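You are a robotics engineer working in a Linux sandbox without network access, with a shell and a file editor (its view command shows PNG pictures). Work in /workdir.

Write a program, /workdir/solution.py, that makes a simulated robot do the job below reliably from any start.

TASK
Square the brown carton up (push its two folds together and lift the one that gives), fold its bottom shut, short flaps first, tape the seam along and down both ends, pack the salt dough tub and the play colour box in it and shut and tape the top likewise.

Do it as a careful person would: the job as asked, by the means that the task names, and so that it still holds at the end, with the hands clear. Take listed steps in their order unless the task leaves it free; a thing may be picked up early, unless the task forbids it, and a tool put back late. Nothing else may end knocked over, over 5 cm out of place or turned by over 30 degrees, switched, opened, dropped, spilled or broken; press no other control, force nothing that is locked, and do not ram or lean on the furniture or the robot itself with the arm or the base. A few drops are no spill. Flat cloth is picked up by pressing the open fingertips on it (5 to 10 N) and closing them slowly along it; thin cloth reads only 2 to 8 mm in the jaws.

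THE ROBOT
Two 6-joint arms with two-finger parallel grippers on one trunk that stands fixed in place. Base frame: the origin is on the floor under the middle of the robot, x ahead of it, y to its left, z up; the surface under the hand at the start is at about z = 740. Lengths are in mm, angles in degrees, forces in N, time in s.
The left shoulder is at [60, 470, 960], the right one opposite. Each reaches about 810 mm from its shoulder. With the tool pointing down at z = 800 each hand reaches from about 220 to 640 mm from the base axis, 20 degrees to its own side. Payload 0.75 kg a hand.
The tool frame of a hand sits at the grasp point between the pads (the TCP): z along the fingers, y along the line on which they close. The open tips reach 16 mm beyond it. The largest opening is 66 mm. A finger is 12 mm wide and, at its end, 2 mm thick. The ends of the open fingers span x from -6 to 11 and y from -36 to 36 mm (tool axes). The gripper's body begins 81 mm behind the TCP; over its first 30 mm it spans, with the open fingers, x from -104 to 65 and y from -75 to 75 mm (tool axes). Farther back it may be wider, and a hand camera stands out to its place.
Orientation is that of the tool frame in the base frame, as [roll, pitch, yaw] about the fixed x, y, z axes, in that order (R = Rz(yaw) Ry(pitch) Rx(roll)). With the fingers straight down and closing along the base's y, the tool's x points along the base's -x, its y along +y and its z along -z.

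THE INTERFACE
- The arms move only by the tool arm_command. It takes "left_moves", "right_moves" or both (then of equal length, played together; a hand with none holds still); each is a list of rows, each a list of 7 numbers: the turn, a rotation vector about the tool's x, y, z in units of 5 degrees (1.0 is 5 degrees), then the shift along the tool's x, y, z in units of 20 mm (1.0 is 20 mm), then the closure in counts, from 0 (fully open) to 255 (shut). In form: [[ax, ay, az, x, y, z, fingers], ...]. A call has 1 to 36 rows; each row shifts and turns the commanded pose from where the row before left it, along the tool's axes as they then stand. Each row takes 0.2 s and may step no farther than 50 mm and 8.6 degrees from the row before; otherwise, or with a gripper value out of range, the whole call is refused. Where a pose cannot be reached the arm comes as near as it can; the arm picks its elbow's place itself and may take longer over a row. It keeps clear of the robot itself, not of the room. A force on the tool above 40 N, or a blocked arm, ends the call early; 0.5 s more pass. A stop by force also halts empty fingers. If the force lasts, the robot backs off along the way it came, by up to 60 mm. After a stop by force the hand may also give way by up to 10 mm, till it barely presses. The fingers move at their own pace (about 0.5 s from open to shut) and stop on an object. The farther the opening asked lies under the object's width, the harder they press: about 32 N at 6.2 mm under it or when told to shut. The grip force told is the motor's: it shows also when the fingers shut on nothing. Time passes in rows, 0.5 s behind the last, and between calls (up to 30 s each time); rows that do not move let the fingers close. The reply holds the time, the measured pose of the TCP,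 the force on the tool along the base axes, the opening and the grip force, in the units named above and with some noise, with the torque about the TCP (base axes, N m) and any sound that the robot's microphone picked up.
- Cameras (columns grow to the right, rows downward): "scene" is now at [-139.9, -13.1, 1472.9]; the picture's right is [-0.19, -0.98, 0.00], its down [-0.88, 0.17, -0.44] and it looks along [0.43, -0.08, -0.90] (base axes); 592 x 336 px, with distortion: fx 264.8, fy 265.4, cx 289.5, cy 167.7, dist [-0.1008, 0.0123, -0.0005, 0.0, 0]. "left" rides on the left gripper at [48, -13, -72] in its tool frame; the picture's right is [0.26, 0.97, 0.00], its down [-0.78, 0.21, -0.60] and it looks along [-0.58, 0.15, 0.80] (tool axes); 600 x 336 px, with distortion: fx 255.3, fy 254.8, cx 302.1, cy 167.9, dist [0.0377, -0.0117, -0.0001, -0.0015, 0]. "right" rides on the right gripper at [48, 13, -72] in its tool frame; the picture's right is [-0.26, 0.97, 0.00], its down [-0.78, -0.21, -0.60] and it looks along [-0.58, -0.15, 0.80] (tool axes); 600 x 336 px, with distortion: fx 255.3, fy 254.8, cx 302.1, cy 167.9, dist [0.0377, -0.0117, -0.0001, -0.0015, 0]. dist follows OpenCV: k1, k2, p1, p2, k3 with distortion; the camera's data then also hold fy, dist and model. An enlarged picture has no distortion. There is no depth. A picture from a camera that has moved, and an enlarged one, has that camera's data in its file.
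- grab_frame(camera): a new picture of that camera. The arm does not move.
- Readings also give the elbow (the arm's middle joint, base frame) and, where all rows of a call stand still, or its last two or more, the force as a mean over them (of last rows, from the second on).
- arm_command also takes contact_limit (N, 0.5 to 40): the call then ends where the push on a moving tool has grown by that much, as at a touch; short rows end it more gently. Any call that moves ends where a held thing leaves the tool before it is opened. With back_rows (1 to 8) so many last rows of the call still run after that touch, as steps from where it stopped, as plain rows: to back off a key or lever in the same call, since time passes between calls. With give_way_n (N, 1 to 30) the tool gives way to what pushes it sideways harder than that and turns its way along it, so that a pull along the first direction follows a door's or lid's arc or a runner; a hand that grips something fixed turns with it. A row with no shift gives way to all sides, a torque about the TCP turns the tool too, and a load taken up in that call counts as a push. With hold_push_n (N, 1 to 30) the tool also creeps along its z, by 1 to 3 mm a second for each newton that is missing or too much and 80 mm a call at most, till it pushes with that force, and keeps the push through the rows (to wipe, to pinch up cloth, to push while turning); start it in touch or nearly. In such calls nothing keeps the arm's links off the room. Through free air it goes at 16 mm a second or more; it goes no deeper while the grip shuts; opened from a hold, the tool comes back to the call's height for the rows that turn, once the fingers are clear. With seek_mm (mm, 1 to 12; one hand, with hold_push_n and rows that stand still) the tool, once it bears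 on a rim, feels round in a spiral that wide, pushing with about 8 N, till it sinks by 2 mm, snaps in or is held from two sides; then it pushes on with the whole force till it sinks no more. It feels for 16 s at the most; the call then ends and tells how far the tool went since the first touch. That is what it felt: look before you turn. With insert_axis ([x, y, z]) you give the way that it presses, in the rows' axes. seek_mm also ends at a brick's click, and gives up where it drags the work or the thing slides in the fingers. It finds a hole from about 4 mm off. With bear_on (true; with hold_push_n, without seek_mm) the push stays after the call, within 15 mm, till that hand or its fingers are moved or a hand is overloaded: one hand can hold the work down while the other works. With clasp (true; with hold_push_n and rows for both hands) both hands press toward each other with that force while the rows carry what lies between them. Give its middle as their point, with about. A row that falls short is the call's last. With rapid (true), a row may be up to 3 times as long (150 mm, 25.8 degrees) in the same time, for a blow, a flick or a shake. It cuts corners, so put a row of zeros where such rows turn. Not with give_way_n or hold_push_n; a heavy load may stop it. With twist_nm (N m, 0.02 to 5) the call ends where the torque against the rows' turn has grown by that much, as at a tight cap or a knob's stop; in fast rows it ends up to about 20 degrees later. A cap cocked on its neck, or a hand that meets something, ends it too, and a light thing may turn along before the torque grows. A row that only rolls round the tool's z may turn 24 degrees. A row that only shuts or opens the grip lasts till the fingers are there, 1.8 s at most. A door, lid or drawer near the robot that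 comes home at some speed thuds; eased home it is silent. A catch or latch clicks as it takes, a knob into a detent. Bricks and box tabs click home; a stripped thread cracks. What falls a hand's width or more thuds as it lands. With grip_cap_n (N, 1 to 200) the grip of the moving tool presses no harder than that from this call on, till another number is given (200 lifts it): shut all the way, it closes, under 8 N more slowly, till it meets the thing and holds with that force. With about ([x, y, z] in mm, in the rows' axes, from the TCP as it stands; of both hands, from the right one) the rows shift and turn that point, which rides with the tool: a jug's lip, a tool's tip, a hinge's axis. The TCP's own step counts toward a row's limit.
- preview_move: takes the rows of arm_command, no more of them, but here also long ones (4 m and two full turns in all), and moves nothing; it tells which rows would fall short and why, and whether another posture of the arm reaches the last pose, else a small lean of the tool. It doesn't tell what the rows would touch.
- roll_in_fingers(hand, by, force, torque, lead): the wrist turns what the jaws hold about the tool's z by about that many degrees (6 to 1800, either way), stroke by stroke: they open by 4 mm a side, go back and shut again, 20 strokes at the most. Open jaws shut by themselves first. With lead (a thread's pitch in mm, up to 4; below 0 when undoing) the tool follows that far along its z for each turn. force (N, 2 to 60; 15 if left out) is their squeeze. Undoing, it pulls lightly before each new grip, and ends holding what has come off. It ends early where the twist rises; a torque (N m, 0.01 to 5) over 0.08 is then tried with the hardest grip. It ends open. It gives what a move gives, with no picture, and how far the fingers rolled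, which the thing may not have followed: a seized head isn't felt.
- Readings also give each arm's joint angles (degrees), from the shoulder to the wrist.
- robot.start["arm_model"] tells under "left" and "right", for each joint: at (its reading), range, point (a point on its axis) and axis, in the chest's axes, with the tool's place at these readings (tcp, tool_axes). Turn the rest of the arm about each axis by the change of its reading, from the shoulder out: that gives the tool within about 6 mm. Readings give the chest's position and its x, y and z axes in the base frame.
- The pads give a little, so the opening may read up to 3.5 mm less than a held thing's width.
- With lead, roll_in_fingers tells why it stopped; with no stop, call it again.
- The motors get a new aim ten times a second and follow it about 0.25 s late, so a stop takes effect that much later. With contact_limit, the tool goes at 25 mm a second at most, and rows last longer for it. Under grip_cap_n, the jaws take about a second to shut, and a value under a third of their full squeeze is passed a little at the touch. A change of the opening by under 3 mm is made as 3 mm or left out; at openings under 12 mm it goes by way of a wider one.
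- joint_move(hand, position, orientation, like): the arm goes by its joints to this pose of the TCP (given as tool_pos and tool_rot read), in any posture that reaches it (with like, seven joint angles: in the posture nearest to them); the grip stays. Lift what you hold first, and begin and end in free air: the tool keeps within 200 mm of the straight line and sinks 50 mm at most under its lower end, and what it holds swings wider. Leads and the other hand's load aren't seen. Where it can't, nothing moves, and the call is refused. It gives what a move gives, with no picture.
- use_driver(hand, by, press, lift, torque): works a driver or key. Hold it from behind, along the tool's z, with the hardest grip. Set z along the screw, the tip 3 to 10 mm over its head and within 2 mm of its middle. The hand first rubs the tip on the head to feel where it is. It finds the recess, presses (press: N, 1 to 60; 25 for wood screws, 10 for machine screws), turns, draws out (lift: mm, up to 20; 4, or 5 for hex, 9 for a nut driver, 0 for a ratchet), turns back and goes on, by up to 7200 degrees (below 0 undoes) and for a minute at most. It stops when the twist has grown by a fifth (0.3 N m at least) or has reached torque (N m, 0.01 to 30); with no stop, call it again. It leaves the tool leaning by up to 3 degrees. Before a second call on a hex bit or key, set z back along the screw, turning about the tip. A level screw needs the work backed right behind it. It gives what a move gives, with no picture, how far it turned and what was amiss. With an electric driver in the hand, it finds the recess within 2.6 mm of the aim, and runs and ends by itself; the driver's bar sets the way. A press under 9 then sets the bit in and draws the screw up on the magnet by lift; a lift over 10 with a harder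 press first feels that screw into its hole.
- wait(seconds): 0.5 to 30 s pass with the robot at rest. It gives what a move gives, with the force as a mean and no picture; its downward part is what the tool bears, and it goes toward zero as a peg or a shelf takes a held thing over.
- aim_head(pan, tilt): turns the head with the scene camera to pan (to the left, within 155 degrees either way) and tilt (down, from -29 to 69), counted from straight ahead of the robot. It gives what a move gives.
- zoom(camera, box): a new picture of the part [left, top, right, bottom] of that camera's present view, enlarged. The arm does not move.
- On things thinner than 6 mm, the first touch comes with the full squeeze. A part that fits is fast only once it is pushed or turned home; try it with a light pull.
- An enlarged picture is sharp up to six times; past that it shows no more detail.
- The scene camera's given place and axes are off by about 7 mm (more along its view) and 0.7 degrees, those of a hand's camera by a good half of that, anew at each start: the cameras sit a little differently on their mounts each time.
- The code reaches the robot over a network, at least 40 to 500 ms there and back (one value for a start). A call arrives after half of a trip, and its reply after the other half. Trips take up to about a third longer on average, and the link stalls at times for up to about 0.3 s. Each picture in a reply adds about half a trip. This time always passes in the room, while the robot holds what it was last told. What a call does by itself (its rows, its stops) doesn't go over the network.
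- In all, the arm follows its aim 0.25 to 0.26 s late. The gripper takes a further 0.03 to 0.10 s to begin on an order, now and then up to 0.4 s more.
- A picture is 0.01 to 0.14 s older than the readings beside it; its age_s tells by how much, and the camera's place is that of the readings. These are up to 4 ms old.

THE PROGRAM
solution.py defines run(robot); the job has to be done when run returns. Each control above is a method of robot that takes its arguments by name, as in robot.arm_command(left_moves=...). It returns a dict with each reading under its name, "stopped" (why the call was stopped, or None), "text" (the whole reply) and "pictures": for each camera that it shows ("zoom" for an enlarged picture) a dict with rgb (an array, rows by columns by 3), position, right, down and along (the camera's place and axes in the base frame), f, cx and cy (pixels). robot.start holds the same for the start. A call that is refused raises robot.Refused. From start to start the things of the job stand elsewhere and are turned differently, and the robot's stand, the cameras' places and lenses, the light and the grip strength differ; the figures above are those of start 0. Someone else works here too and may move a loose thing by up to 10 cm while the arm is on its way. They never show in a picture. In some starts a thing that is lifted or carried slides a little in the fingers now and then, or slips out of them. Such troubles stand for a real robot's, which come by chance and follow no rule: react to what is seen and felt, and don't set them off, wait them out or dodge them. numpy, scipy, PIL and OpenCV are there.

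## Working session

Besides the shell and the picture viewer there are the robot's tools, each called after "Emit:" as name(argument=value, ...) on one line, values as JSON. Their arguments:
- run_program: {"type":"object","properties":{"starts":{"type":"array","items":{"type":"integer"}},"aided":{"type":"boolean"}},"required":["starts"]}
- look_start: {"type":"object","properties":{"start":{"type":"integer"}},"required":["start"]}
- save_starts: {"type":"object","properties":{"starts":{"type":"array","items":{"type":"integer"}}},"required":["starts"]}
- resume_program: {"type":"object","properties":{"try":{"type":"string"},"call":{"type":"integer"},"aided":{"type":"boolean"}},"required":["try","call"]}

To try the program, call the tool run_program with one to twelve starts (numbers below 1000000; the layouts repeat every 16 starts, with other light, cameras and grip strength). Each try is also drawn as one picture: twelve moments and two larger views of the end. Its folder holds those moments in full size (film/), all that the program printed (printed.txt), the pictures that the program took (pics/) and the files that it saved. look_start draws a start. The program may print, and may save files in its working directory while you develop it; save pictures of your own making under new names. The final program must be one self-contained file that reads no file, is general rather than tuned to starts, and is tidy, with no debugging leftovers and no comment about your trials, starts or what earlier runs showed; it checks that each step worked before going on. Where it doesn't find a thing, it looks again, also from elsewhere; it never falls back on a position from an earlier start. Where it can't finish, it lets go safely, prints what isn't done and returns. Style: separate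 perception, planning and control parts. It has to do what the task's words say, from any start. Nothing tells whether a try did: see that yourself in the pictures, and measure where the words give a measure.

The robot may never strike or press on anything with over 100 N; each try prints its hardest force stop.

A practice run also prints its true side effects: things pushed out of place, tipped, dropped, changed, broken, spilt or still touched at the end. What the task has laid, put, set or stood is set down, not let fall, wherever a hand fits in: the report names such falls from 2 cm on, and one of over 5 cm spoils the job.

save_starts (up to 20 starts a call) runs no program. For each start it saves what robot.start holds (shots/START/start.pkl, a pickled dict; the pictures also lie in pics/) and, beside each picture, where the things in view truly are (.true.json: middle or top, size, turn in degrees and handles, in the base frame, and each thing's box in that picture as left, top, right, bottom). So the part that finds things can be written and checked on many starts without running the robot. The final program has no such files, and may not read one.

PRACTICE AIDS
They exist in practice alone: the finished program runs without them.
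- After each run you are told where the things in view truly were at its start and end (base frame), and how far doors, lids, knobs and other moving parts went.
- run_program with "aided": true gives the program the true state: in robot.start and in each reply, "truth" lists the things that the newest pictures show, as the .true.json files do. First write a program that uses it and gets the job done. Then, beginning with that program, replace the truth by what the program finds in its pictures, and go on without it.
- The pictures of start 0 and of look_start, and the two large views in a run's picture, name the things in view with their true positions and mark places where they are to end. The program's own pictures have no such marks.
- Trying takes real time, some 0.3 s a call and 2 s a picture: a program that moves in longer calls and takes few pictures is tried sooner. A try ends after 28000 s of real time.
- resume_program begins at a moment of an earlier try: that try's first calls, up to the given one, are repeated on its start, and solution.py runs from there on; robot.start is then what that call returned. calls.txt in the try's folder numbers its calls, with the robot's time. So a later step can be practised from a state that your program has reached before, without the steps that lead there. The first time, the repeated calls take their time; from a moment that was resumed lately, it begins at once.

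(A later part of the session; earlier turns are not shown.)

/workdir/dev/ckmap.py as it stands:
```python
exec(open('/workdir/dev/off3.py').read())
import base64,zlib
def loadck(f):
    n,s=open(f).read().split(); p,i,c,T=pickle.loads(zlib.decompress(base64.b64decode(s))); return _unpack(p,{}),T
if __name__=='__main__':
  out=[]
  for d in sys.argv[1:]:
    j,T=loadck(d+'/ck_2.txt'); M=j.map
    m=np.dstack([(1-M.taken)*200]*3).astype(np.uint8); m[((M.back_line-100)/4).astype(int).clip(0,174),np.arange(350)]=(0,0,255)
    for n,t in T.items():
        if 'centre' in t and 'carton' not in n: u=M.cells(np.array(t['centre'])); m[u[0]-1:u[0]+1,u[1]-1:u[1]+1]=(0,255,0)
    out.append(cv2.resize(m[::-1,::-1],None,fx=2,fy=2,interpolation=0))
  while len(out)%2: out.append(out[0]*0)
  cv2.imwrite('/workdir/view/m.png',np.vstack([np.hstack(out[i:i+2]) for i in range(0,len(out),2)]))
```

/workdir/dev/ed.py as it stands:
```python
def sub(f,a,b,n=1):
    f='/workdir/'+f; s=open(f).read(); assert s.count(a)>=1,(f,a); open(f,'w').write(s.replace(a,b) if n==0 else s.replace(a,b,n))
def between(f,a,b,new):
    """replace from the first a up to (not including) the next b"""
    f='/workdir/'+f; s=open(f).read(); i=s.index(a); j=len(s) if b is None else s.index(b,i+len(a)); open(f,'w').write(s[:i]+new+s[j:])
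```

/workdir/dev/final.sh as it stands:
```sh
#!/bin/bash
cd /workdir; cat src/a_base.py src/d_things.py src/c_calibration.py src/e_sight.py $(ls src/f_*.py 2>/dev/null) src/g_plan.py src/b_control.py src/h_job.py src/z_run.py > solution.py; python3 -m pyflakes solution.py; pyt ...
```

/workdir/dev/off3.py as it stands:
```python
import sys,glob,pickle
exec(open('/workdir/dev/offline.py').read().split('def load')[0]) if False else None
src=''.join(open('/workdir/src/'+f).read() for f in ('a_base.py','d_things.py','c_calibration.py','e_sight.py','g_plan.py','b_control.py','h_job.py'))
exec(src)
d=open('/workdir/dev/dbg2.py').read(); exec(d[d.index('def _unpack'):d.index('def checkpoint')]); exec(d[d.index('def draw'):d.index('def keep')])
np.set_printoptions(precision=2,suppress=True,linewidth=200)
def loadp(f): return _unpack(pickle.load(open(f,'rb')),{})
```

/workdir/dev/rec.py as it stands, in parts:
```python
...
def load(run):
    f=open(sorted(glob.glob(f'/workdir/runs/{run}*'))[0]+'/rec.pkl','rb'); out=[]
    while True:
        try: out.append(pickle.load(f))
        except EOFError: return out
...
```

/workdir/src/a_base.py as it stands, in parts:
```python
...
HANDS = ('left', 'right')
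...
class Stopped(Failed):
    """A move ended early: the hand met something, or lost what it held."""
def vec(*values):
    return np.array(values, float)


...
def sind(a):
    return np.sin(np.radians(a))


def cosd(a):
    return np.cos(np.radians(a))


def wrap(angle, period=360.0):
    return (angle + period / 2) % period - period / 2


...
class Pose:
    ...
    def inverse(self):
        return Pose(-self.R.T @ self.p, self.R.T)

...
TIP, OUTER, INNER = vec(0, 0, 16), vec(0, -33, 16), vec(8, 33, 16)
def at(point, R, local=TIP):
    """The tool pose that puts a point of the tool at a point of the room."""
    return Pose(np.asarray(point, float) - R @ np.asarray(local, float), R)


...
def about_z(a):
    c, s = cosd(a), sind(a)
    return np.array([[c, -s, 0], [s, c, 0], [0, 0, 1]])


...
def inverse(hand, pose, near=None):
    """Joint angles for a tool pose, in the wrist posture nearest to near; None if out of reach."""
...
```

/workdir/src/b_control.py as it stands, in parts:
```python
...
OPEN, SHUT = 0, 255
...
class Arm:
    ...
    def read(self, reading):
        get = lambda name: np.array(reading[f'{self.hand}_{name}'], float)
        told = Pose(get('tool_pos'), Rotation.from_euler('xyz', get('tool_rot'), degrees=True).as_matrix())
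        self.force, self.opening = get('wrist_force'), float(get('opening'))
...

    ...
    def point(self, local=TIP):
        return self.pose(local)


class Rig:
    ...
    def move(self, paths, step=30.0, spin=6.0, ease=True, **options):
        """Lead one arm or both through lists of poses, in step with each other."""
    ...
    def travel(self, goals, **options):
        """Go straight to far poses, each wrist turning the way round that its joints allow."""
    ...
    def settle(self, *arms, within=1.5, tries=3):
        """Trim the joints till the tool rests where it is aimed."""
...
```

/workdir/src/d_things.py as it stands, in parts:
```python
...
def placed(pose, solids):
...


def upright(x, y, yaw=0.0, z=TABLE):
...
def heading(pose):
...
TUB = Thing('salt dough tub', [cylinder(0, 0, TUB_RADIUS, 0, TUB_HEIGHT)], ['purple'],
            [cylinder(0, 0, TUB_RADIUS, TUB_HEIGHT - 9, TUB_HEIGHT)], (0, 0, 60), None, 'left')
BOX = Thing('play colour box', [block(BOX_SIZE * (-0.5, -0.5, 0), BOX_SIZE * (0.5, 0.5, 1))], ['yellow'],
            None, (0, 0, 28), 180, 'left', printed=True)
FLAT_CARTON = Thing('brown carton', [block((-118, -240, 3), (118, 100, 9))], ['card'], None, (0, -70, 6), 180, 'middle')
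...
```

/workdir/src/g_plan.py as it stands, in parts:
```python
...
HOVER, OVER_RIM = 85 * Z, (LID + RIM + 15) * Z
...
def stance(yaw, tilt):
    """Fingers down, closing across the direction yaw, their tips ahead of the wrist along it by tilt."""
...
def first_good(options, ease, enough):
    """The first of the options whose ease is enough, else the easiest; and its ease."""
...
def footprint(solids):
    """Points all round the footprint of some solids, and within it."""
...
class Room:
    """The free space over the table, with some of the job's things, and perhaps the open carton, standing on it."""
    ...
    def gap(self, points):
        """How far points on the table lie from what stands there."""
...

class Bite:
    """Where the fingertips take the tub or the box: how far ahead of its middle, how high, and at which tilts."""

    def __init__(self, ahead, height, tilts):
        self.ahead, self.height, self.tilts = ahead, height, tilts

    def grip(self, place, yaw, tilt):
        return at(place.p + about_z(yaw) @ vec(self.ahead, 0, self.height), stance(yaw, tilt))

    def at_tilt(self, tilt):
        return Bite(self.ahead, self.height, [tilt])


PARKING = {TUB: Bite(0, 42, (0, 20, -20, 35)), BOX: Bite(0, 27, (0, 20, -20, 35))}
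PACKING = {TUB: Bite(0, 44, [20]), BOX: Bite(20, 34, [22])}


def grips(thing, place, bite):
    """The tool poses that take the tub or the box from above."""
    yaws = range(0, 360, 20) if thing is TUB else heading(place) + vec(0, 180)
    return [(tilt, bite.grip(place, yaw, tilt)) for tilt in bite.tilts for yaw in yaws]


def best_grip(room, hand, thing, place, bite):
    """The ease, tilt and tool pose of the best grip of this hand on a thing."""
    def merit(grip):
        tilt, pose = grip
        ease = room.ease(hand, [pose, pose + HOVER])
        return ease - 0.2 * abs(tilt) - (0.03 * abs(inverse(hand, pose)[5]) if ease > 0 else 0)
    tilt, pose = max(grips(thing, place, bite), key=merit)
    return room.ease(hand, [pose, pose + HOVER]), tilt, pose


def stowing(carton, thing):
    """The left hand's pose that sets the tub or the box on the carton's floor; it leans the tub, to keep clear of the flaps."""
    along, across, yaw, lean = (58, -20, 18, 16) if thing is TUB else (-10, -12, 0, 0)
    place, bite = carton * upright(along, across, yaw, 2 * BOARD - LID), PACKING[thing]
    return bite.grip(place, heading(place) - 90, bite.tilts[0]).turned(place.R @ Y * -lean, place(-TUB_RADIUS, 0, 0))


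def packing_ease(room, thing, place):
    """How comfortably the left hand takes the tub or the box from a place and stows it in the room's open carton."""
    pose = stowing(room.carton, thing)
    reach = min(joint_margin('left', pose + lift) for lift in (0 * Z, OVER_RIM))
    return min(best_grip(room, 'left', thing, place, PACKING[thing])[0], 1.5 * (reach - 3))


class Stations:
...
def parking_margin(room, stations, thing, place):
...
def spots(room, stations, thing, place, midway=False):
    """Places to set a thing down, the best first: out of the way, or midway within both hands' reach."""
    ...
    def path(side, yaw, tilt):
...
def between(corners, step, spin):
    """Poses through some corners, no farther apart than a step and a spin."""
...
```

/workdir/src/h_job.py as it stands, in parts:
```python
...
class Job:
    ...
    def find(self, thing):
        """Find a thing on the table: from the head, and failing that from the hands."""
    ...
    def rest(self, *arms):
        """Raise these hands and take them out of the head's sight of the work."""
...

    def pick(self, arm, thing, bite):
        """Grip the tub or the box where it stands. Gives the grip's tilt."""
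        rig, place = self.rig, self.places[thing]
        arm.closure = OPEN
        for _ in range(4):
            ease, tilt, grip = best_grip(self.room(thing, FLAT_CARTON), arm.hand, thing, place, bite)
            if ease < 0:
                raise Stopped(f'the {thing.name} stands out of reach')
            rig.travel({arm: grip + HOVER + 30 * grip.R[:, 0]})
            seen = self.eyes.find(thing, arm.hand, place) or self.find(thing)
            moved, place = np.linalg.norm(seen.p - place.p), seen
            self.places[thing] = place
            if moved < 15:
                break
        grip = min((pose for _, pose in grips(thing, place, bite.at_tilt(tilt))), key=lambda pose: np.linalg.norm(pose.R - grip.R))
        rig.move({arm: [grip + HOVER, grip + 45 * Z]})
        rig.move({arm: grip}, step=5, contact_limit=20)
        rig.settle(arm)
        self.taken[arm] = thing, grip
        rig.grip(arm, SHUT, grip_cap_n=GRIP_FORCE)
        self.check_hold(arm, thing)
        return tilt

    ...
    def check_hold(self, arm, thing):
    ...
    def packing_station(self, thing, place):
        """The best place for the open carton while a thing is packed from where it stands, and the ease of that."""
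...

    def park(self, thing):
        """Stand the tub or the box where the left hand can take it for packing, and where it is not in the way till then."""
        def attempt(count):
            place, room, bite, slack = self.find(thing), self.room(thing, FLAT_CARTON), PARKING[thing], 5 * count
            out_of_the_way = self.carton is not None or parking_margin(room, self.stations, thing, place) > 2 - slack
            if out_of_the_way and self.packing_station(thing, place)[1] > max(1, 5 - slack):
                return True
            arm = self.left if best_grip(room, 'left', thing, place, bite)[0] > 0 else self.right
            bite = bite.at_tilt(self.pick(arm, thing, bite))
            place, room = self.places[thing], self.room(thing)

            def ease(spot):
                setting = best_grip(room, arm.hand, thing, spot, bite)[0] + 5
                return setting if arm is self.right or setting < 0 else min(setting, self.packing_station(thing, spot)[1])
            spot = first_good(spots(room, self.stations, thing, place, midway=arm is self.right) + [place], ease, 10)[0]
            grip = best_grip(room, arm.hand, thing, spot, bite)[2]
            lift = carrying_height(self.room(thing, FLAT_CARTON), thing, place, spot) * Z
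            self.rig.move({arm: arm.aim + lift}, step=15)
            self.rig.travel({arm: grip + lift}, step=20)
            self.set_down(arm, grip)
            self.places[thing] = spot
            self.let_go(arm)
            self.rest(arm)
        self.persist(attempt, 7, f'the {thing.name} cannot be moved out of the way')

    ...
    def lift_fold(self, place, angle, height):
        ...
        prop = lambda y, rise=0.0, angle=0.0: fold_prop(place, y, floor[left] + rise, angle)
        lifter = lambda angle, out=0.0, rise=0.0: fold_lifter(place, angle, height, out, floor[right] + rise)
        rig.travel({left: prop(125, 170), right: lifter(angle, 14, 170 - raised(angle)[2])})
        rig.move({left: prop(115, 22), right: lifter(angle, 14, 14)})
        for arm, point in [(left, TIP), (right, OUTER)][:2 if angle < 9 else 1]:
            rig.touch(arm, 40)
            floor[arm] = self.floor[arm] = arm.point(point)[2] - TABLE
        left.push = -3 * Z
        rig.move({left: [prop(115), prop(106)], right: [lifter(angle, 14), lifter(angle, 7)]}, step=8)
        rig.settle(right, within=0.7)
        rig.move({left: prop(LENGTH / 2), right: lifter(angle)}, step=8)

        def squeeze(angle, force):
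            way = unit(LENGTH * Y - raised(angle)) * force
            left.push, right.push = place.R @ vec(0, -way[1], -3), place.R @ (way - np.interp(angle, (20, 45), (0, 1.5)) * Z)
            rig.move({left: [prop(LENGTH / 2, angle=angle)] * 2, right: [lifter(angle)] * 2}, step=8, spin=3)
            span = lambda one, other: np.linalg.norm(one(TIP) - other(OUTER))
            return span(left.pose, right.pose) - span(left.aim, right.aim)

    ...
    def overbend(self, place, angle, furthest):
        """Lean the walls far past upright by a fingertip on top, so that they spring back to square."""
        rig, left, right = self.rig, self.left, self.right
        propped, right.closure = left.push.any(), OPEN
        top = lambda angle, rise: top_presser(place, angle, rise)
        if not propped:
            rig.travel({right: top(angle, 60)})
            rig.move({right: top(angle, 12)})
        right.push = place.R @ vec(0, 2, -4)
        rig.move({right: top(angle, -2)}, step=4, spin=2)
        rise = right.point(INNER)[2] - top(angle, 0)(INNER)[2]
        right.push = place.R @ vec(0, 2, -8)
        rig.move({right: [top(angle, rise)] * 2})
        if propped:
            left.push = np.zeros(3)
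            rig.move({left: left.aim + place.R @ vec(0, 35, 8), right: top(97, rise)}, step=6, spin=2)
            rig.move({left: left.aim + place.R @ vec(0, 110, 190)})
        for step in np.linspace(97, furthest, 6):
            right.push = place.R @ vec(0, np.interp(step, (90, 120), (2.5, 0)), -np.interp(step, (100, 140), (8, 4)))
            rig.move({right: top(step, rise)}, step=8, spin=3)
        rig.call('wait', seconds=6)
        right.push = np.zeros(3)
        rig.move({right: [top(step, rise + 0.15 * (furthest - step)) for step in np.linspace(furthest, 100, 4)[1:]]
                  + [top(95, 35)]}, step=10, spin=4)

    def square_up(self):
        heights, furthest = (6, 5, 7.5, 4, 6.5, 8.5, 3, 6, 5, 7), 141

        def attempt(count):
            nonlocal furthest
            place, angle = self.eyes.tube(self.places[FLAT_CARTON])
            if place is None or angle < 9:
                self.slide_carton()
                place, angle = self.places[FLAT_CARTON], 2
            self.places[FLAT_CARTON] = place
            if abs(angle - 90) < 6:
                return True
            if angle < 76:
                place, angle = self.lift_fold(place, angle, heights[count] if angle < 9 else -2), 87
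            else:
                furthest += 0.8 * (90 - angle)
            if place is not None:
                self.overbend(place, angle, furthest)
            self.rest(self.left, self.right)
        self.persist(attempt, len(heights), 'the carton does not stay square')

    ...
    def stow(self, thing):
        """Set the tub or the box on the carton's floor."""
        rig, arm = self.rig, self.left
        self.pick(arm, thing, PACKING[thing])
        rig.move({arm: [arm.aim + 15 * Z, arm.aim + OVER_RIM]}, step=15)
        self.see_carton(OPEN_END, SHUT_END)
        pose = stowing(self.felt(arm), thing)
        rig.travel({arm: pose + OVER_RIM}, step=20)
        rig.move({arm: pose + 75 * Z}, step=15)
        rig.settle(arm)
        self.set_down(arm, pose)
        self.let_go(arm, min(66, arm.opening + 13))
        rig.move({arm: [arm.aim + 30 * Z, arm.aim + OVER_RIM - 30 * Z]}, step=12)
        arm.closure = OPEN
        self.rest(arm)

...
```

```bash
cd /workdir; cat > dev/cover.py <<'E'
exec(open('/workdir/dev/ckmap.py').read().split("if __name__")[0])
import json
def truth(s):
    T={}
    for f in glob.glob(f'/workdir/shots/{s}/pics/*.true.json'):
        t=json.load(open(f))
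        for e in (t if isinstance(t,list) else t.get('things')): T[e['name']]=e
    return T
def jobs():
    out={}
    for d in sorted(glob.glob('/workdir/runs/1[1-9]*')):
        if glob.glob(d+'/ck_2.txt'):
            out[int(d.split('start')[1])%16]=d
    return out
if __name__=='__main__':
  rng=np.random.default_rng(0)
  for L,d in sorted(jobs().items()):
    j,T=loadck(d+'/ck_2.txt'); s=f'{L:2d}'
    for th in (TUB,BOX):
        p0=j.places[th]; room=Room(j.map,{t:p for t,p in j.places.items() if t not in (th,FLAT_CARTON)}); full=Room(j.map,{t:p for t,p in j.places.items() if t is not th})
        n=0; bad=[]
        while n<14:
            a=rng.uniform(0,360); r=rng.uniform(40,100); p=upright(p0.p[0]+r*cosd(a),p0.p[1]+r*sind(a),heading(p0)+rng.uniform(-15,15))
            if full.gap(footprint(placed(p,th.body))).min()<3 or p.p[0]<j.map.edge+40: continue
            n+=1
            e=max(best_grip(room,h,th,p,PARKING[th])[0] for h in HANDS)
            if e<0: bad.append((*p.p[:2].round().astype(int).tolist(),round(heading(p)),round(e)))
        s+=f' {th.name[-3:]} {len(bad)} {bad[:3]}'
    print(s,flush=True)
E
time python3 dev/cover.py
```

```text
 0 tub 0 [] box 0 []
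 1 tub 0 [] box 0 []
 2 tub 0 [] box 0 []
 3 tub 0 [] box 0 []
 4 tub 0 [] box 5 [(383, 253, -6, -15), (388, 263, -6, -15), (390, 252, -3, -14)]
 5 tub 0 [] box 2 [(579, 81, -96, -8), (602, 170, -92, -8)]
 6 tub 0 [] box 0 []
 7 tub 0 [] box 3 [(438, 195, -65, -4), (427, 185, -66, -4), (402, 246, -48, -15)]
 8 tub 0 [] box 0 []
 9 tub 0 [] box 1 [(522, 88, 50, -13)]
10 tub 0 [] box 2 [(404, 168, -86, -9), (412, 173, -88, -4)]
11 tub 0 [] box 7 [(576, -6, -2, -158), (588, -38, 0, -6), (568, -22, -9, -158)]
12 tub 0 [] box 0 []
13 tub 0 [] box 6 [(618, 19, 67, -158), (592, 67, 73, -158), (560, -1, 76, -2)]
14 tub 0 [] box 1 [(303, 286, -29, -3)]
15 tub 0 [] box 0 []
real	0m6.646s
user	0m6.693s
sys	0m0.064s
```

```bash
cd /workdir; grep -n "def wrap" -A4 src/a_base.py; python3 - <<'E'
import sys; sys.path.insert(0,'dev')
from ed import *
between('src/g_plan.py','class Bite:','def stowing','''class Bite:
    """Where the fingertips take the tub or the box: how far ahead of its middle, how high, and at which tilt."""

    def __init__(self, ahead, height, tilt):
        self.ahead, self.height, self.tilt = ahead, height, tilt

    def grip(self, place, yaw):
        return at(place.p + about_z(yaw) @ vec(self.ahead, 0, self.height), stance(yaw, self.tilt))

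    def viewpoint(self, place, yaw):
        """The pose from which the hand's camera sees the thing before the grip."""
        pose = Bite(self.ahead, self.height, min(self.tilt, 35)).grip(place, yaw)
        return pose + HOVER + 30 * pose.R[:, 0]


PARKING = {TUB: [Bite(0, 42, tilt) for tilt in (0, 20, -20, 35, 50)],
           BOX: [Bite(ahead, max(27, 0.56 * tilt), tilt) for ahead in (0, -28, 28) for tilt in (0, 20, -20, 35, 50, 65)]}
PACKING = {TUB: Bite(0, 44, 20), BOX: Bite(20, 34, 22)}


def best_grip(room, hand, thing, place, bites):
    """The ease, the bite and the yaw of the best grip of this hand on the tub or the box."""
    def merit(grip):
        ease, bite, yaw = grip
        twist = abs(inverse(hand, bite.grip(place, yaw))[5]) if ease > -20 else 180
        return ease - 0.2 * abs(bite.tilt) - 0.2 * abs(bite.ahead) - 0.03 * twist
    yaws = range(0, 360, 20) if thing is TUB else heading(place) + vec(0, 180)
    return max(((room.ease(hand, [bite.grip(place, yaw) + lift for lift in (0 * Z, HOVER)]), bite, yaw)
                for bite in bites for yaw in yaws), key=merit)


''')
sub('src/g_plan.py',"bite.grip(place, heading(place) - 90, bite.tilts[0])","bite.grip(place, heading(place) - 90)")
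sub('src/g_plan.py',"best_grip(room, 'left', thing, place, PACKING[thing])[0]","best_grip(room, 'left', thing, place, [PACKING[thing]])[0]")
between('src/h_job.py','    def pick(self','        rig.move({arm: [grip + HOVER, grip + 45','''    def pick(self, arm, thing, bites):
        """Grip the tub or the box where it stands. Gives the bite that was taken."""
        rig, place = self.rig, self.places[thing]
        arm.closure = OPEN
        for _ in range(4):
            ease, bite, yaw = best_grip(self.room(thing, FLAT_CARTON), arm.hand, thing, place, bites)
            if ease < -16:
                raise Stopped(f'the {thing.name} stands out of reach')
            rig.travel({arm: bite.viewpoint(place, yaw)})
            before, place = place, self.eyes.find(thing, arm.hand, place) or self.find(thing)
            self.places[thing] = place
            if np.linalg.norm(place.p - before.p) < 15:
                break
        grip = bite.grip(place, yaw + wrap(heading(place) - heading(before), 180))
''')
sub('src/h_job.py',"        self.check_hold(arm, thing)\n        return tilt","        self.check_hold(arm, thing)\n        return bite")
between('src/h_job.py','    def park(self','            lift = carrying_height','''    def park(self, thing):
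        """Stand the tub or the box where the left hand can take it for packing, and where it is not in the way till then."""
        def attempt(count):
            place, room, slack = self.find(thing), self.room(thing, FLAT_CARTON), 5 * count
            out_of_the_way = self.carton is not None or parking_margin(room, self.stations, thing, place) > 2 - slack
            if out_of_the_way and self.packing_station(thing, place)[1] > max(1, 5 - slack):
                return True
            arm = first_good((self.left, self.right), lambda arm: best_grip(room, arm.hand, thing, place, PARKING[thing])[0], 0)[0]
            bite = self.pick(arm, thing, PARKING[thing])
            place, room = self.places[thing], self.room(thing)

            def ease(spot):
                setting = best_grip(room, arm.hand, thing, spot, [bite])[0] + 5
                return setting if arm is self.right or setting < 0 else min(setting, self.packing_station(thing, spot)[1])
            spot = first_good(spots(room, self.stations, thing, place, midway=arm is self.right) + [place], ease, 10)[0]
            grip = bite.grip(spot, best_grip(room, arm.hand, thing, spot, [bite])[2])
''')
sub('src/h_job.py',"self.pick(arm, thing, PACKING[thing])","self.pick(arm, thing, [PACKING[thing]])")
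sub('dev/cover.py',"if e<0:","if e<-6:")
E
time python3 dev/cover.py
```

```text
43:def wrap(angle, period=360.0):
44-    return (angle + period / 2) % period - period / 2
45-
46-
47-def turn(rotvec):
 0 tub 0 [] box 0 []
 1 tub 0 [] box 0 []
 2 tub 0 [] box 0 []
 3 tub 0 [] box 0 []
 4 tub 0 [] box 0 []
 5 tub 0 [] box 1 [(602, 170, -92, -8)]
 6 tub 0 [] box 0 []
 7 tub 0 [] box 0 []
 8 tub 0 [] box 0 []
 9 tub 0 [] box 0 []
10 tub 0 [] box 0 []
11 tub 0 [] box 0 []
12 tub 0 [] box 0 []
13 tub 0 [] box 2 [(592, 67, 73, -9), (567, 72, 82, -6)]
14 tub 0 [] box 0 []
15 tub 0 [] box 0 []
real	0m11.325s
user	0m11.444s
sys	0m0.044s
```

```bash
cd /workdir; grep -n "class Bite" -A3 src/g_plan.py | head -5; for r in 21 26; do echo "## $r"; grep -E "BACK OFF|lift_fold|lay_tape|taped|== ck|CRASH|REACH|fallen|topple|fetch|fit tube" runs/140_start$r/log.txt | grep -v "^   T" | cut -c1-170; done
```

```text
85:class Bite:
86-    """Where the fingertips take the tub or the box: how far ahead of its middle, how high, and at which tilt."""
87-
88-    def __init__(self, ahead, height, tilt):
## 21
== ck 1 call 43 t=67
== ck 2 call 58 t=75
== ck 3 call 98 t=130
== ck 4 call 115 t=155
   116 fit tube [407.4 -81.5  -3.   -4.6] ('true', array([406., -82.,  -4.]))
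   140 lift_fold 2 6 -> NO
   145 fit tube [402.9 -74.   -2.2  -5.4] ('true', array([402., -75.,  -4.]))
   171 lift_fold 2 5 -> NO
   176 fit tube [399.4 -70.6  -1.9  -5.1] ('true', array([398., -71.,  -3.]))
   202 lift_fold 2 7.5 -> NO
   207 fit tube [395.4 -69.3  -0.7  -6. ] ('true', array([395., -70.,  -2.]))
   233 lift_fold 2 4 -> NO
   238 fit tube [391.3 -81.4  -0.1  -2.3] ('true', array([391., -81.,  -1.]))
   262 lift_fold 2 6.5 -> up
   279 fit tube [387.  -47.9  -0.3  39.5] ('true', array([388., -48.,   0.]))
   293 lift_fold 39 -2 -> up
   309 fit tube [394.7 -40.7   0.8  91.9] ('true', array([394., -43.,   1.]))
== ck 5 call 310 t=434
== ck 6 call 325 t=464
== ck 7 call 396 t=580
   457 lay_tape True [(160, 90)]
   471 taped True
== ck 8 call 472 t=728
   522 taped False
== ck 9 call 524 t=806
== ck 10 call 558 t=865
== ck 11 call 582 t=903
== ck 12 call 593 t=925
== ck 13 call 666 t=1042
   734 lay_tape False [(-109, 30), (89, 53), (101, 5), (160, 90)]
   823 lay_tape False [(-110, 30), (81, 53), (101, 5), (160, 90)]
   904 lay_tape True [(-110, 30), (103, 6), (160, 90)]
   918 taped True
== ck 14 call 919 t=1514
## 26
== ck 1 call 43 t=67
== ck 2 call 58 t=75
== ck 3 call 92 t=127
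== ck 4 call 109 t=153
   110 fit tube [405.2 -12.9   0.3  -6.3] ('true', array([404.,  -8.,   0.]))
   134 lift_fold 2 6 -> up
   151 fit tube [402.   -7.5   2.3  91.6] ('true', array([400.,  -1.,   2.]))
== ck 5 call 152 t=222
== ck 6 call 168 t=253
== ck 7 call 240 t=373
   311 lay_tape True []
   325 taped False
   406 lay_tape True [(160, 90)]
   420 taped True
== ck 8 call 421 t=704
   474 taped False
== ck 9 call 476 t=789
== ck 10 call 512 t=851
== ck 11 call 534 t=888
== ck 12 call 547 t=912
== ck 13 call 624 t=1038
   688 lay_tape False [(-102, 41), (98, 7), (160, 90)]
   770 lay_tape True [(97, 8), (160, 90)]
   784 taped True
== ck 14 call 785 t=1343
```

```bash
cd /workdir; python3 dev/rec.py 140_start21 117 279 lrf | grep -E "lift_fold|squeeze|overbend" | awk '{$2="";print}' | sed 's/ bw[0-9]*//' | awk 'NR<=24 || (NR>=30 && NR<=48) || NR>=105' | cut -c1-110
```

```text
118  B406,-82,742,-4 L-7,126,166 e-4,0,-2 F-10,7,0 R4,-221,176 e0,1,0 F-7,-3,0
119  B406,-82,742,-4 L-6,117,18 e-2,2,-2 F-8,6,4 R1,-223,23 e-3,-1,-2 F2,0,3
120  B406,-82,742,-4 L-6,116,2 e-3,1,-18 F2,-2,-3 R0,-223,23 e-4,-1,-2 F-1,0,2 STOP
121  B406,-82,742,-4 L-6,117,2 e0,0,0 F-3,2,0 R2,-222,7 e-2,0,-17 F-1,0,0 STOP
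122  B406,-82,742,-4 L-4,114,2 e-1,8,0 F-13,15,15 R6,-216,13 e2,-1,0 F-6,-4,2
123  B406,-82,742,-4 L-4,114,2 e-1,7,0 F-12,13,12 R5,-215,13 e1,0,0 F-6,-3,3
124  B406,-82,742,-4 L-1,111,2 e1,10,0 F-12,14,13 R4,-207,14 e1,1,0 F-6,-3,3
125  B406,-79,742,-5 L-2,106,2 e2,8,0 F-7,11,10 R7,-207,13 e-1,3,0 F-5,-4,3
126  B406,-78,742,-5 L-3,102,2 e2,6,0 F-5,11,8 R6,-206,13 e-2,5,0 F-6,-7,4
127  B403,-77,746,-4 t3 L-2,103,-1 e-3,2,0 F10,-3,-4 R6,-206,24 e-1,1,0 F1,-4,-5
128  B404,-76,750,-4 t5 L-3,102,-5 e-3,2,0 F8,-2,-5 R6,-205,34 e0,0,-1 F0,-7,-6
129  B403,-76,751,-4 t5 L-3,102,-6 e-3,2,0 F10,0,-4 R6,-205,33 e-1,1,0 F0,-8,-5
130  B403,-75,751,-4 t5 L-3,101,-6 e-4,3,0 F8,3,-5 R6,-205,34 e-1,1,1 F0,-11,-6
131  B403,-75,751,-3 t5 L-1,101,-6 e-4,3,0 F6,10,-4 R3,-205,34 e0,2,1 F3,-14,-3
132  B403,-75,751,-4 t5 L-3,102,-6 e-4,3,0 F10,10,-3 R5,-205,34 e-2,2,1 F-1,-17,-4
133  B403,-75,754,-4 t7 L-3,102,-9 e-4,3,0 F6,9,-3 R6,-203,43 e-1,-1,-1 F0,-16,-4
134  B403,-73,760,-3 t11 L-2,100,-15 e-5,3,0 F10,2,-3 R5,-201,58 e1,-7,-1 F-1,-14,-3
135  B402,-73,754,-4 t7 L-3,101,-9 e-5,5,0 F5,-2,-5 R7,-204,44 e-2,0,0 F1,-1,4
136  B402,-74,750,-3 t5 L-1,102,-5 e-5,5,0 F6,-2,-4 R3,-205,34 e-1,2,-1 F1,0,4
137  B402,-74,745,-4 t2 L-3,102,0 e-5,5,0 F5,-2,-4 R6,-206,24 e-2,4,-1 F2,1,4
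138  B402,-75,743,-4 t1 L-4,102,2 e-6,4,0 F5,-2,-4 R6,-206,12 e-2,4,0 F1,0,4
139  B402,-75,742,-4 L0,111,17 e-1,5,-1 F8,-7,-6 R8,-225,13 e-1,0,-1 F6,4,-4
140  B402,-75,742,-4 L-3,182,166 e-3,6,-2 F3,-2,-4 R9,-226,134 e1,-1,0 F-1,0,-6
147  B402,-75,742,-4 L-4,126,169 e0,-1,1 F-8,6,0 R5,-222,175 e-1,0,0 F-8,-3,0
153  B402,-75,742,-4 L-3,113,2 e1,6,0 F-11,11,12 R4,-215,12 e-2,0,-1 F2,2,3
154  B402,-75,742,-4 L-3,113,2 e1,6,0 F-10,10,12 R6,-214,12 e0,0,-1 F-5,-2,2
155  B402,-75,742,-4 L0,109,2 e4,8,0 F-11,14,13 R7,-207,12 e1,0,0 F-5,-3,3
156  B402,-72,742,-4 L1,105,2 e5,6,0 F-6,11,10 R7,-207,13 e1,4,0 F-5,-5,2
157  B401,-73,742,-3 L2,103,2 e3,4,0 F-7,10,6 R4,-206,13 e1,3,0 F-7,-7,1
158  B400,-73,746,-3 t3 L0,102,-1 e0,0,0 F10,-3,-2 R6,-206,25 e2,0,2 F0,-5,-7
159  B400,-72,750,-3 t5 L0,101,-5 e0,1,0 F8,-3,-1 R6,-205,34 e2,-1,1 F1,-6,-6
160  B400,-71,751,-3 t5 L0,101,-7 e0,2,0 F3,4,-1 R6,-206,34 e2,0,2 F1,-8,-6
161  B400,-71,751,-3 t5 L-1,101,-6 e-1,1,0 F7,6,1 R6,-205,34 e2,0,2 F1,-12,-4
162  B399,-71,751,-3 t5 L0,102,-6 e-1,2,0 F1,12,1 R6,-205,35 e1,0,2 F-1,-16,-4
163  B399,-71,751,-3 t5 L0,101,-6 e-1,2,0 F7,14,1 R7,-205,35 e2,1,2 F-2,-18,-2
164  B399,-71,754,-3 t7 L0,102,-9 e-1,2,0 F4,13,1 R7,-203,42 e2,-2,-1 F-1,-17,-5
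165  B400,-69,760,-2 t11 L1,100,-16 e-1,2,0 F2,8,2 R5,-201,57 e4,-8,-1 F0,-15,-4
166  B399,-70,754,-3 t7 L0,102,-9 e-1,3,0 F4,1,2 R6,-204,41 e1,-2,-1 F1,-3,3
167  B399,-71,750,-3 t5 L0,103,-5 e-1,3,0 F3,2,1 R6,-205,33 e1,0,-1 F1,-1,4
168  B399,-71,746,-3 t2 L0,103,-1 e-1,3,0 F1,1,0 R5,-206,23 e0,1,0 F0,-1,4
169  B398,-71,742,-3 L1,103,3 e-1,3,0 F2,1,1 R6,-207,13 e0,2,1 F1,-1,2
170  B398,-71,742,-3 L2,111,15 e0,3,-3 F8,-6,-8 R8,-224,13 e1,0,0 F7,3,-5
171  B398,-71,742,-3 L1,183,163 e-1,5,-5 F3,-2,-5 R9,-226,134 e3,-2,2 F0,0,-5
246  B391,-81,742,-1 L0,112,2 e2,5,0 F-10,12,10 R1,-215,14 e-2,0,0 F4,2,-7
247  B391,-81,742,-1 L0,112,2 e2,5,0 F-9,12,10 R5,-215,16 e2,0,2 F8,3,-5
248  B391,-81,742,-1 L2,109,2 e4,7,0 F-9,13,11 R5,-207,17 e2,1,3 F-6,-4,3
249  B391,-78,742,-1 L2,103,2 e4,5,0 F-7,13,9 R5,-207,17 e2,4,3 F-5,-3,1
250  B390,-79,742,-1 L2,103,2 e3,3,0 F-6,11,8 R6,-206,17 e2,3,3 F-5,-7,3
251  B389,-80,746,-1 t2 L2,103,-2 e2,0,0 F6,-2,-1 R6,-205,27 e1,0,3 F-1,-6,-7
252  B389,-79,750,-1 t5 L2,102,-6 e2,1,0 F7,-4,0 R7,-205,37 e2,-1,2 F-1,-6,-6
253  B389,-78,750,-1 t5 L1,101,-6 e1,1,0 F7,1,-1 R6,-205,38 e1,-1,3 F0,-9,-5
254  B389,-78,750,-1 t5 L1,102,-6 e1,1,0 F6,6,-1 R6,-205,38 e2,0,3 F0,-12,-4
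255  B388,-78,746,-1 t3 L2,102,-2 e1,1,0 F5,9,0 R7,-204,42 e1,1,3 F0,-13,-4 lw8
256  B388,-78,742,-1 L1,102,3 e0,1,0 F1,16,1 R7,-202,47 e1,3,4 F-2,-17,-2 lw15
257  B387,-78,742,-1 L2,102,3 e0,1,0 F5,10,2 R8,-198,60 e1,3,4 F0,-15,-4 lw20
258  B386,-79,742,-1 L2,102,3 e-1,1,0 F3,7,-1 R7,-188,80 e-1,1,3 F-1,-10,-4 lw29
259  B386,-80,742,-1 L1,102,2 e-2,0,0 F2,3,5 R6,-169,107 e-2,-2,2 F8,-2,0 lw43
260  B387,-80,742,0 L2,103,2 e-2,0,0 F3,3,7 R4,-141,131 e0,-2,5 F-2,-8,2 lw58
261  B387,-80,743,0 L2,103,1 e-1,0,0 F2,1,8 R5,-104,147 e2,1,9 F-6,-9,6 lw75
262  B388,-80,743,0 t1 L1,103,1 e-1,0,0 F2,1,5 R4,-72,152 e2,4,10 F-4,-7,9
263  B388,-80,743,0 t1 L1,103,1 e-1,0,0 F2,1,5 R6,-77,148 e2,-1,5 F-5,-8,5 lw86
264  B388,-81,743,0 t1 L1,104,1 e-1,0,0 F1,1,5 R4,-78,148 e0,-3,0 F3,2,-3 lw85
265  B388,-48,742,0 L3,107,9 e1,1,-1 F6,-6,-7 R2,-86,149 e-2,-3,-3 F-6,-7,1 lw37
266  B388,-48,742,0 L4,217,200 e1,2,0 F-1,-1,-6 R3,-85,150 e-1,-2,-3 F-6,-7,0 lw37
267  B388,-48,742,0 L4,217,201 e1,2,0 F1,-1,-5 R3,-85,150 e-1,-2,-3 F-4,-7,0 lw37
268  B388,-48,742,0 L4,217,201 e1,1,1 F0,-1,-5 R8,-63,148 e1,-2,-2 F-6,-7,0 lw37
269  B388,-48,742,0 L5,217,202 e2,1,1 F-1,0,-6 R13,-43,139 e0,-5,-4 F-1,1,3 lw37
270  B388,-48,742,0 L5,217,202 e2,1,2 F-1,0,-4 R19,-22,130 e2,-6,-3 F0,2,3 lw37
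271  B388,-48,742,0 L5,217,203 e2,1,2 F-1,0,-5 R22,-3,119 e4,-5,-1 F-4,-8,2 lw37
272  B388,-48,742,0 L6,217,203 e3,1,3 F0,-1,-5 R22,12,105 e4,-4,1 F-4,-8,1 lw37
273  B388,-48,742,0 L6,217,204 e3,1,4 F1,0,-4 R22,14,105 e4,-3,1 F-2,-6,3 lw37
274  B388,-48,742,0 L6,217,205 e4,1,5 F1,-1,-2 R7,-92,188 e3,-4,4 F6,9,-1 lw37
```

```bash
cd /workdir; cat > dev/sq.py <<'E'
"""statistics of lift_fold attempts"""
import sys; sys.path.insert(0,'/workdir/dev')
from rec import *
import os
for d in sorted(glob.glob('/workdir/runs/*/rec.pkl')):
    run=d.split('/')[-2]
    if len(sys.argv)>1 and not any(run.startswith(a) for a in sys.argv[1:]): continue
    R=[]; f=open(d,'rb')
    while len(R)<420:
        try: R.append(pickle.load(f))
        except Exception: break
    groups=[]; cur=None
    for r in R:
        if any(s.startswith('lift_fold') for s in r['stack']):
            if cur is None: cur=[]; groups.append(cur)
            cur.append(r)
        else: cur=None
    for g in groups:
        st=[r for r in g if r['stopped']]
        sq=[r for r in g if r['stack'][0].startswith('squeeze')]
        if len(st)<2 or len(sq)<6: continue
        o=lambda r:(r['arms']['right']['p']+r['arms']['right']['R']@np.array([0,-33,16]))[2]
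        l=lambda r:(r['arms']['left']['p']+r['arms']['left']['R']@np.array([0,0,16]))[2]
        lw=[r['truth'].get('brown carton left wall',{}).get('now',np.nan) for r in sq]
        cz=lambda r:r['truth'].get('brown carton',{}).get('centre',[0,0,np.nan])[2]
        pop=next((i for i,a in enumerate(lw) if a>5),None)
        print(run,g[0]['n'],f"floor L{l(st[0])-740:.1f} R{o(st[1])-740:.1f} | hR {o(sq[0])-o(st[1]):.1f} {o(sq[1])-o(st[1]):.1f} hL {l(sq[0])-l(st[0]):.1f} {l(sq[1])-l(st[0]):.1f} {l(sq[5])-l(st[0]):.1f} FLz {sq[1]['arms']['left']['F'][2]:.0f} pop {pop} max {np.nanmax(lw):.0f}")
E
python3 dev/sq.py
```

```text
Traceback (most recent call last):
  File "/workdir/dev/sq.py", line 14, in <module>
    if any(s.startswith('lift_fold') for s in r['stack']):
                                              ~^^^^^^^^^
TypeError: list indices must be integers or slices, not str
```

```bash
cd /workdir; sed -i "s/        if any(s.startswith('lift_fold') for s in r\['stack'\]):/        if isinstance(r,dict) and any(s.startswith('lift_fold') for s in r['stack']):/" dev/sq.py; python3 dev/sq.py
```

```text
(no output)
```

```bash
cd /workdir; ls runs/*/rec.pkl | wc -l; python3 - <<'E'
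import sys; sys.path.insert(0,'dev')
from rec import *
R=load('140_start21'); print(type(R[0]),R[120]['stack'],R[125]['stack'],R[125]['n'])
E
grep -n "stack" dev/dbg2.py | head
```

```text
27
<class 'dict'> ['lift_fold:1642', 'attempt:1710', 'persist:1438', 'square_up:1716'] ['lift_fold:1657', 'attempt:1710', 'persist:1438', 'square_up:1716'] 126
13:    _pk.dump(dict(n=D['calls'],name=name,where=_where(),stack=_stack(),t=D['clock'],stopped=r.get('stopped'),heard=r['text'].partition('heard:')[2].partition('\n')[0][:30],
26:def _stack():
```

```bash
cd /workdir; python3 - <<'E'
import sys; sys.path.insert(0,'dev')
from ed import *
sub('dev/sq.py',"sq=[r for r in g if r['stack'][0].startswith('squeeze')]","i0=max([i for i,r in enumerate(g) if r['stopped']][:2] or [0]); rest=g[i0+1:]; ln=lambda r:int(r['stack'][0].split(':')[1]); l0=ln(rest[0]) if rest else 0; sq=[r for r in rest if ln(r)>=l0+10]")
E
python3 dev/sq.py
```

```text
129_start10 112 floor L1.7 R0.4 | hR 7.7 7.8 hL 0.1 0.2 -0.0 FLz 6 pop 6 max 88
129_start7 161 floor L2.5 R1.7 | hR 9.2 9.0 hL -0.1 -0.2 -0.5 FLz 6 pop 7 max 88
129_start8 114 floor L-1.1 R-1.5 | hR 6.8 6.6 hL -0.1 -0.1 0.1 FLz 7 pop 6 max 88
133_start12 95 floor L1.8 R-0.1 | hR 6.9 7.3 hL 0.1 0.1 -0.0 FLz 8 pop 6 max 87
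133_start13 138 floor L0.5 R-0.5 | hR 7.3 7.4 hL 0.0 -0.1 -0.1 FLz 7 pop 6 max 89
138_start11 135 floor L-0.5 R-0.1 | hR 6.3 6.2 hL 0.4 0.3 0.3 FLz 5 pop None max 2
138_start11 166 floor L-0.3 R-0.1 | hR 3.4 3.4 hL -0.0 0.0 0.3 FLz 5 pop None max 2
138_start11 196 floor L-0.3 R-0.2 | hR 8.6 9.0 hL -0.0 0.2 0.1 FLz 7 pop 7 max 88
138_start12 86 floor L2.0 R1.0 | hR 7.0 6.9 hL 0.1 0.1 -0.3 FLz 7 pop 6 max 87
138_start14 139 floor L0.1 R-0.6 | hR 7.3 7.3 hL -0.2 -0.1 -0.1 FLz 8 pop 5 max 89
138_start15 115 floor L0.2 R-1.2 | hR 6.2 6.5 hL -0.4 -0.4 -0.4 FLz 6 pop 7 max 89
140_start19 127 floor L-2.3 R-1.6 | hR 6.7 6.9 hL -0.1 -0.2 -0.1 FLz 4 pop 6 max 88
140_start21 118 floor L4.4 R2.5 | hR 5.9 5.8 hL -0.0 0.0 0.2 FLz 8 pop None max 2
140_start21 147 floor L4.3 R2.4 | hR 5.3 5.3 hL 0.1 -0.1 0.2 FLz 6 pop None max 2
140_start21 178 floor L4.3 R2.6 | hR 10.3 10.2 hL 0.0 0.2 0.2 FLz 9 pop None max 2
140_start21 209 floor L4.4 R2.6 | hR 5.9 6.0 hL -0.0 -0.2 0.1 FLz 6 pop None max 2
140_start21 240 floor L4.5 R2.6 | hR 9.1 9.2 hL -0.1 0.0 -0.2 FLz 8 pop 6 max 89
140_start26 112 floor L0.3 R-0.4 | hR 9.4 9.4 hL -0.1 0.3 -0.2 FLz 8 pop 7 max 88
140_start38 82 floor L-0.4 R-0.7 | hR 6.9 7.3 hL -0.3 -0.1 -0.1 FLz 8 pop 6 max 90
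140_start73 130 floor L-1.5 R-2.4 | hR 6.8 6.7 hL 0.0 0.2 -0.0 FLz 6 pop 6 max 89
```

```bash
cd /workdir; python3 - <<'E'
import sys; sys.path.insert(0,'dev')
from ed import *
sub('src/h_job.py','''        rig.move({left: [prop(115), prop(106)], right: [lifter(angle, 14), lifter(angle, 7)]}, step=8)
        rig.settle(right, within=0.7)
''','''        wanted = lifter(angle)(OUTER)[2]
        for _ in range(4):
            rig.move({left: prop(106), right: [lifter(angle, 14, -6), lifter(angle, 14), lifter(angle, 7)]}, step=8)
            error = right.point(OUTER)[2] - wanted
            if abs(error) < 0.5:
                break
            floor[right] -= error
''')
sub('src/h_job.py',"rig.move({right: [top(angle, rise)] * 2})","rig.move({right: [top(angle, rise + 3), top(angle, rise), top(angle, rise)]})")
sub('src/h_job.py',"(6, 5, 7.5, 4, 6.5, 8.5, 3, 6, 5, 7), 141","(7.7, 8.5, 7, 9.3, 7.7, 6.2, 8.5, 7, 10, 7.7), 141")
E
python3 dev/rec.py 140_start21 690 735 lk | grep -E "tape|catch|make_way" | cut -c1-130
```

```text
690 catch_tape:2032 B347,-118,790,132 L75,7,57 e7,20,-2 F5,4,19 K-101,-1,31  snap, rip
691 tape_far_edge:2042 B347,-118,790,132 L75,7,57 e7,20,-2 F2,4,22 K-100,-2,42  rip
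692 tape_far_edge:2042 B347,-118,790,132 L75,7,57 e7,20,-2 F3,5,21 K-100,-3,46
693 tape_far_edge:2042 B347,-118,790,132 L75,7,57 e7,20,-2 F3,5,21 K-100,-3,50
694 tape_far_edge:2042 B347,-118,790,132 L75,7,57 e7,20,-2 F2,5,20 K-99,-3,57
695 tape_far_edge:2042 B347,-118,790,132 L75,7,57 e7,20,-2 F3,3,20 K-94,-5,63  rip
696 tape_far_edge:2043 B347,-118,790,132 L75,6,57 e7,20,-2 F-1,5,21 K-95,-3,71
697 tape_far_edge:2045 B347,-118,790,132 L75,6,57 e7,20,-2 F3,3,19 K-76,-1,70
698 tape_far_edge:2047 B347,-118,790,132 L75,6,57 e7,20,-2 F6,2,19 K-78,-3,62  rip
699 tape_far_edge:2048 B347,-118,790,132 L75,6,57 e7,20,-2 F6,2,19 K-77,0,61
702 make_way:2066 B347,-117,790,132 L89,-18,102 e1,4,-2 F-12,4,-3 K-25,-3,61
703 make_way:2068 B347,-117,790,132 L2,-43,71 e1,10,0 F17,0,2 K-24,-4,61
704 make_way:2069 B347,-117,790,132 L2,-54,70 e0,-1,-1 F-18,0,-3 K-24,-4,61
705 make_way:2072 B347,-117,790,132 L4,-53,55 e2,-1,-4 F-3,0,9 K-24,-4,61
706 make_way:2072 B347,-117,790,132 L3,-53,55 e2,0,-4 F-6,-1,18 K-24,-4,61
714 tape_near_end:2093 B347,-117,790,132 L4,-52,55 e2,0,-4 F0,1,19 K122,3,41
715 tape_near_end:2094 B347,-117,790,132 L4,-52,55 e2,0,-4 F1,-1,19 K122,-1,44
716 tape_near_end:2094 B347,-117,790,132 L4,-53,55 e2,0,-4 F1,0,20 K121,0,43
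717 tape_near_end:2094 B347,-117,790,132 L4,-53,55 e2,0,-4 F1,-1,19 K120,0,44
718 tape_near_end:2095 B347,-117,790,132 L4,-52,55 e3,1,-4 F1,1,19 K110,-2,52  rip
719 tape_near_end:2097 B347,-117,790,132 L5,-51,55 e3,1,-4 F5,1,20 K93,-4,63
720 tape_near_end:2097 B347,-117,790,132 L5,-51,55 e3,2,-4 F4,0,19 K68,-4,64  snap
721 tape_near_end:2100 B347,-117,790,132 L4,-52,55 e3,1,-4 F1,-1,19 K121,1,63
722 tape_near_end:2093 B347,-117,790,132 L4,-52,55 e2,1,-4 F-6,0,19 K120,0,43
723 tape_near_end:2094 B347,-117,790,132 L4,-52,55 e2,1,-4 F-6,1,18 K122,0,39
724 tape_near_end:2095 B347,-117,790,132 L4,-52,55 e2,1,-4 F1,1,19 K110,0,40  rip
725 tape_near_end:2097 B347,-117,790,132 L3,-52,55 e2,1,-4 F-6,0,19 K106,1,46
726 tape_near_end:2097 B347,-117,790,132 L4,-52,55 e2,1,-4 F-6,-1,19 K103,1,50
727 tape_near_end:2103 B347,-117,790,132 L4,-51,55 e2,1,-4 F-7,-1,19 K102,0,31  rip
728 tape_near_end:2105 B347,-117,790,132 L4,-51,55 e2,1,-4 F-5,0,19 K102,0,11  rip, snap
729 lay_tape:2114 B347,-117,790,132 L4,-51,55 e3,1,-4 F5,0,20 K125,-1,14
730 lay_tape:2114 B347,-117,790,132 L4,-52,55 e3,1,-4 F5,1,19 K148,1,24
731 lay_tape:2114 B347,-117,790,132 L4,-52,55 e2,1,-4 F4,0,21 K159,-1,92  snap
732 lay_tape:2116 B347,-117,790,132 L42,-183,140 e1,-1,1 F0,1,-5 K159,0,92
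```

```bash
cd /workdir; cat dev/pass.py; cat dev/tails.py; grep -n "def taped" -A24 src/e_sight.py
```

```text
"""pass.py run first last: taping rows; aim/est in the believed carton's frame, true roller in the true carton's frame"""
import sys; sys.path.insert(0,'/workdir/dev')
from rec import *
from scipy.optimize import least_squares
def unit(v): return v/np.linalg.norm(v)
def true_gun(g,Rt):
    c=np.array(g['centre']); h=np.array(g['handles'][0]); best=None
    for s in (1,-1):
        y=Rt[:,1]*s; x=unit(c-h); x=unit(x-y*(x@y)); R0=np.column_stack([x,y,np.cross(x,y)])
        turn=lambda w:Rotation.from_rotvec(np.radians(w)).as_matrix()
        def res(w):
            R=turn(w)@R0
            return np.r_[R@np.array([-93,-18,0])-(h-c),np.degrees(np.arccos(np.clip(R[2,2],-1,1)))-g['tilt'],(R[:,1]-y)*3]
        r=least_squares(res,np.zeros(3)+.01)
        if best is None or r.cost<best[0]: best=(r.cost,turn(r.x)@R0)
    return c,best[1]
run,a,b=sys.argv[1],int(sys.argv[2]),int(sys.argv[3]); T={}; last=None
for r in load(run):
    if 'brown carton' in r['truth']: T={k:v for k,v in T.items() if 'carton' not in k or 'flap' in k}
    T.update(r['truth'])
    if not a<=r['n']<=b or not r['hold'] or r['name']!='arm_command': continue
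    p0,R0=r['carton']; m=r['arms']['right']; l=r['arms']['left']; hp,hR=r['hold']; K=lambda p,R:R0.T@(p+R@hR.T@(np.array([141.5,-50.5,0])-hp)-p0)
    lean=lambda R:np.degrees(np.arcsin(-(R@hR.T)[:,0]@R0[:,0]))
    key=I(K(m['ap'],m['aR'])[::2])+I(m['push'])
    if key==last and not r['heard']: continue
    last=key
    s=f"{r['n']} aim{I(K(m['ap'],m['aR'])[::2])}/{lean(m['aR']):.0f} p{I((R0.T@m['push'])[::2])} est{I(K(m['p'],m['R']))} Fz{m['F'][2]:.0f} M{-R0[:,1]@m['T']:.1f} o{m['op']:.1f}"
    g=r['truth'].get('red tape gun')
    if g:
        c,R=true_gun(g,m['R']); bp,bR=box(T); z=R.T@m['R'][:,2]
        s+=f" true{I(bR.T@(c+R@np.array([141.5,-50.5,0])-bp))}/{np.degrees(np.arcsin(-R[:,0]@bR[:,0])):.0f} side{np.degrees(np.arcsin(-R[:,0]@bR[:,1])):.0f} skew{np.degrees(np.arcsin(R[:,2]@bR[:,0])):.0f} roll{np.degrees(np.arcsin(R[2,2])):.0f} b{np.degrees(np.arctan2(z[0],-z[2])):.0f}"
    print(s,r['heard'][:5],'STOP' if r['stopped'] else '')
# rectified near end wall + top of each *_taped.pkl given
exec(open('/workdir/dev/off3.py').read())
import sys
out=[]
for f in sys.argv[1:]:
    v,t,a,T,r=loadp(f); c=a[0]
    if c.p[2]<800 and abs(heading(c)-90)<20: continue
    rows=[]
    for s in np.arange(-110,205,1/1.5):
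        P=np.array([c(s,b,LID) if s<103.5 else c(103.5,b,LID-(s-103.5)) for b in np.arange(75,-75,-1/1.5)])
        rows.append(v.project(P))
    m=np.array(rows,np.float32); img=cv2.remap(v.rgb[:,:,::-1].copy(),m[...,0],m[...,1],cv2.INTER_LINEAR).astype(float)
    k=int(213.5*1.5); img[k:]*=1.9; img=np.clip((img-60)*1.5+40,0,255).astype(np.uint8)[:,::-1].copy()
    cv2.putText(img,f.split('start')[1][:-10]+' '+str(r),(2,14),0,.5,(0,255,255),1); out.append(img)
while len(out)>6 and len(out)%6: out.append(out[0]*0)
cv2.imwrite('/workdir/view/m.png',np.vstack([np.hstack(out[i:i+6]) for i in range(0,len(out),6)]))
308:    def taped(self, carton, ends=True):
309-        """Whether tape shows, against the card on both sides, all along the seam on top and down the near end."""
310-        view = self.zoom(placed(carton, [block(HALF_SIZE * (-1, -1, 0), HALF_SIZE)]), 12)
311-        seen = cv2.blur(tints(view, self.tints['scene']), (7, 7))[..., :2]
312-        tint_at = lambda *point: seen[tuple(np.clip(view.project(carton(*point)[None])[0], 0, view.size - 1).astype(int)[::-1])]
313-        places = [(along, LID, 0.15) for along in range(-80, 81, 20)] + [(HALF_SIZE[0], 24, 0.045)] * ends
314-        return all(np.linalg.norm(tint_at(along, 0, z) - tint_at(along, across, z)) > contrast
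315-                   for along, z, contrast in places for across in (-48, 48))
316-
317-    def inside(self, thing, carton):
318-        """Whether the tub or the box shows within the open carton."""
319-        mouth = placed(carton, [block((-LENGTH / 2, -WIDTH / 2, RIM), (LENGTH / 2, WIDTH / 2, RIM))])
320-        return Evidence(self.zoom(mouth), self.tints['scene'], thing.colours).share(mouth)[0] > 0.012
321-
322-    def gun_hold(self, tool, guess):
323-        """The pose of the tool in the frame of the gun that hangs from it."""
324-        return held_gun(self.zoom(placed(tool * guess.inverse(), GUN_RED + GUN_TAPE), 22), self.tints['scene'], tool, guess)
325-
326-    def fallen_gun(self):
327-        """The pose of the gun, whichever way up it rests; None if the head does not see it."""
328-        gun = fallen_gun(self.zoom([UNDER_GUN], 0), self.tints['scene'])[0]
329-        gun, shows = gun and fallen_gun(self.zoom(placed(gun, GUN_RED + GUN_TAPE), 30), self.tints['scene']) or (None, False)
330-        return gun if shows else None
331-
332-    def note_backdrop(self, table_map):
```

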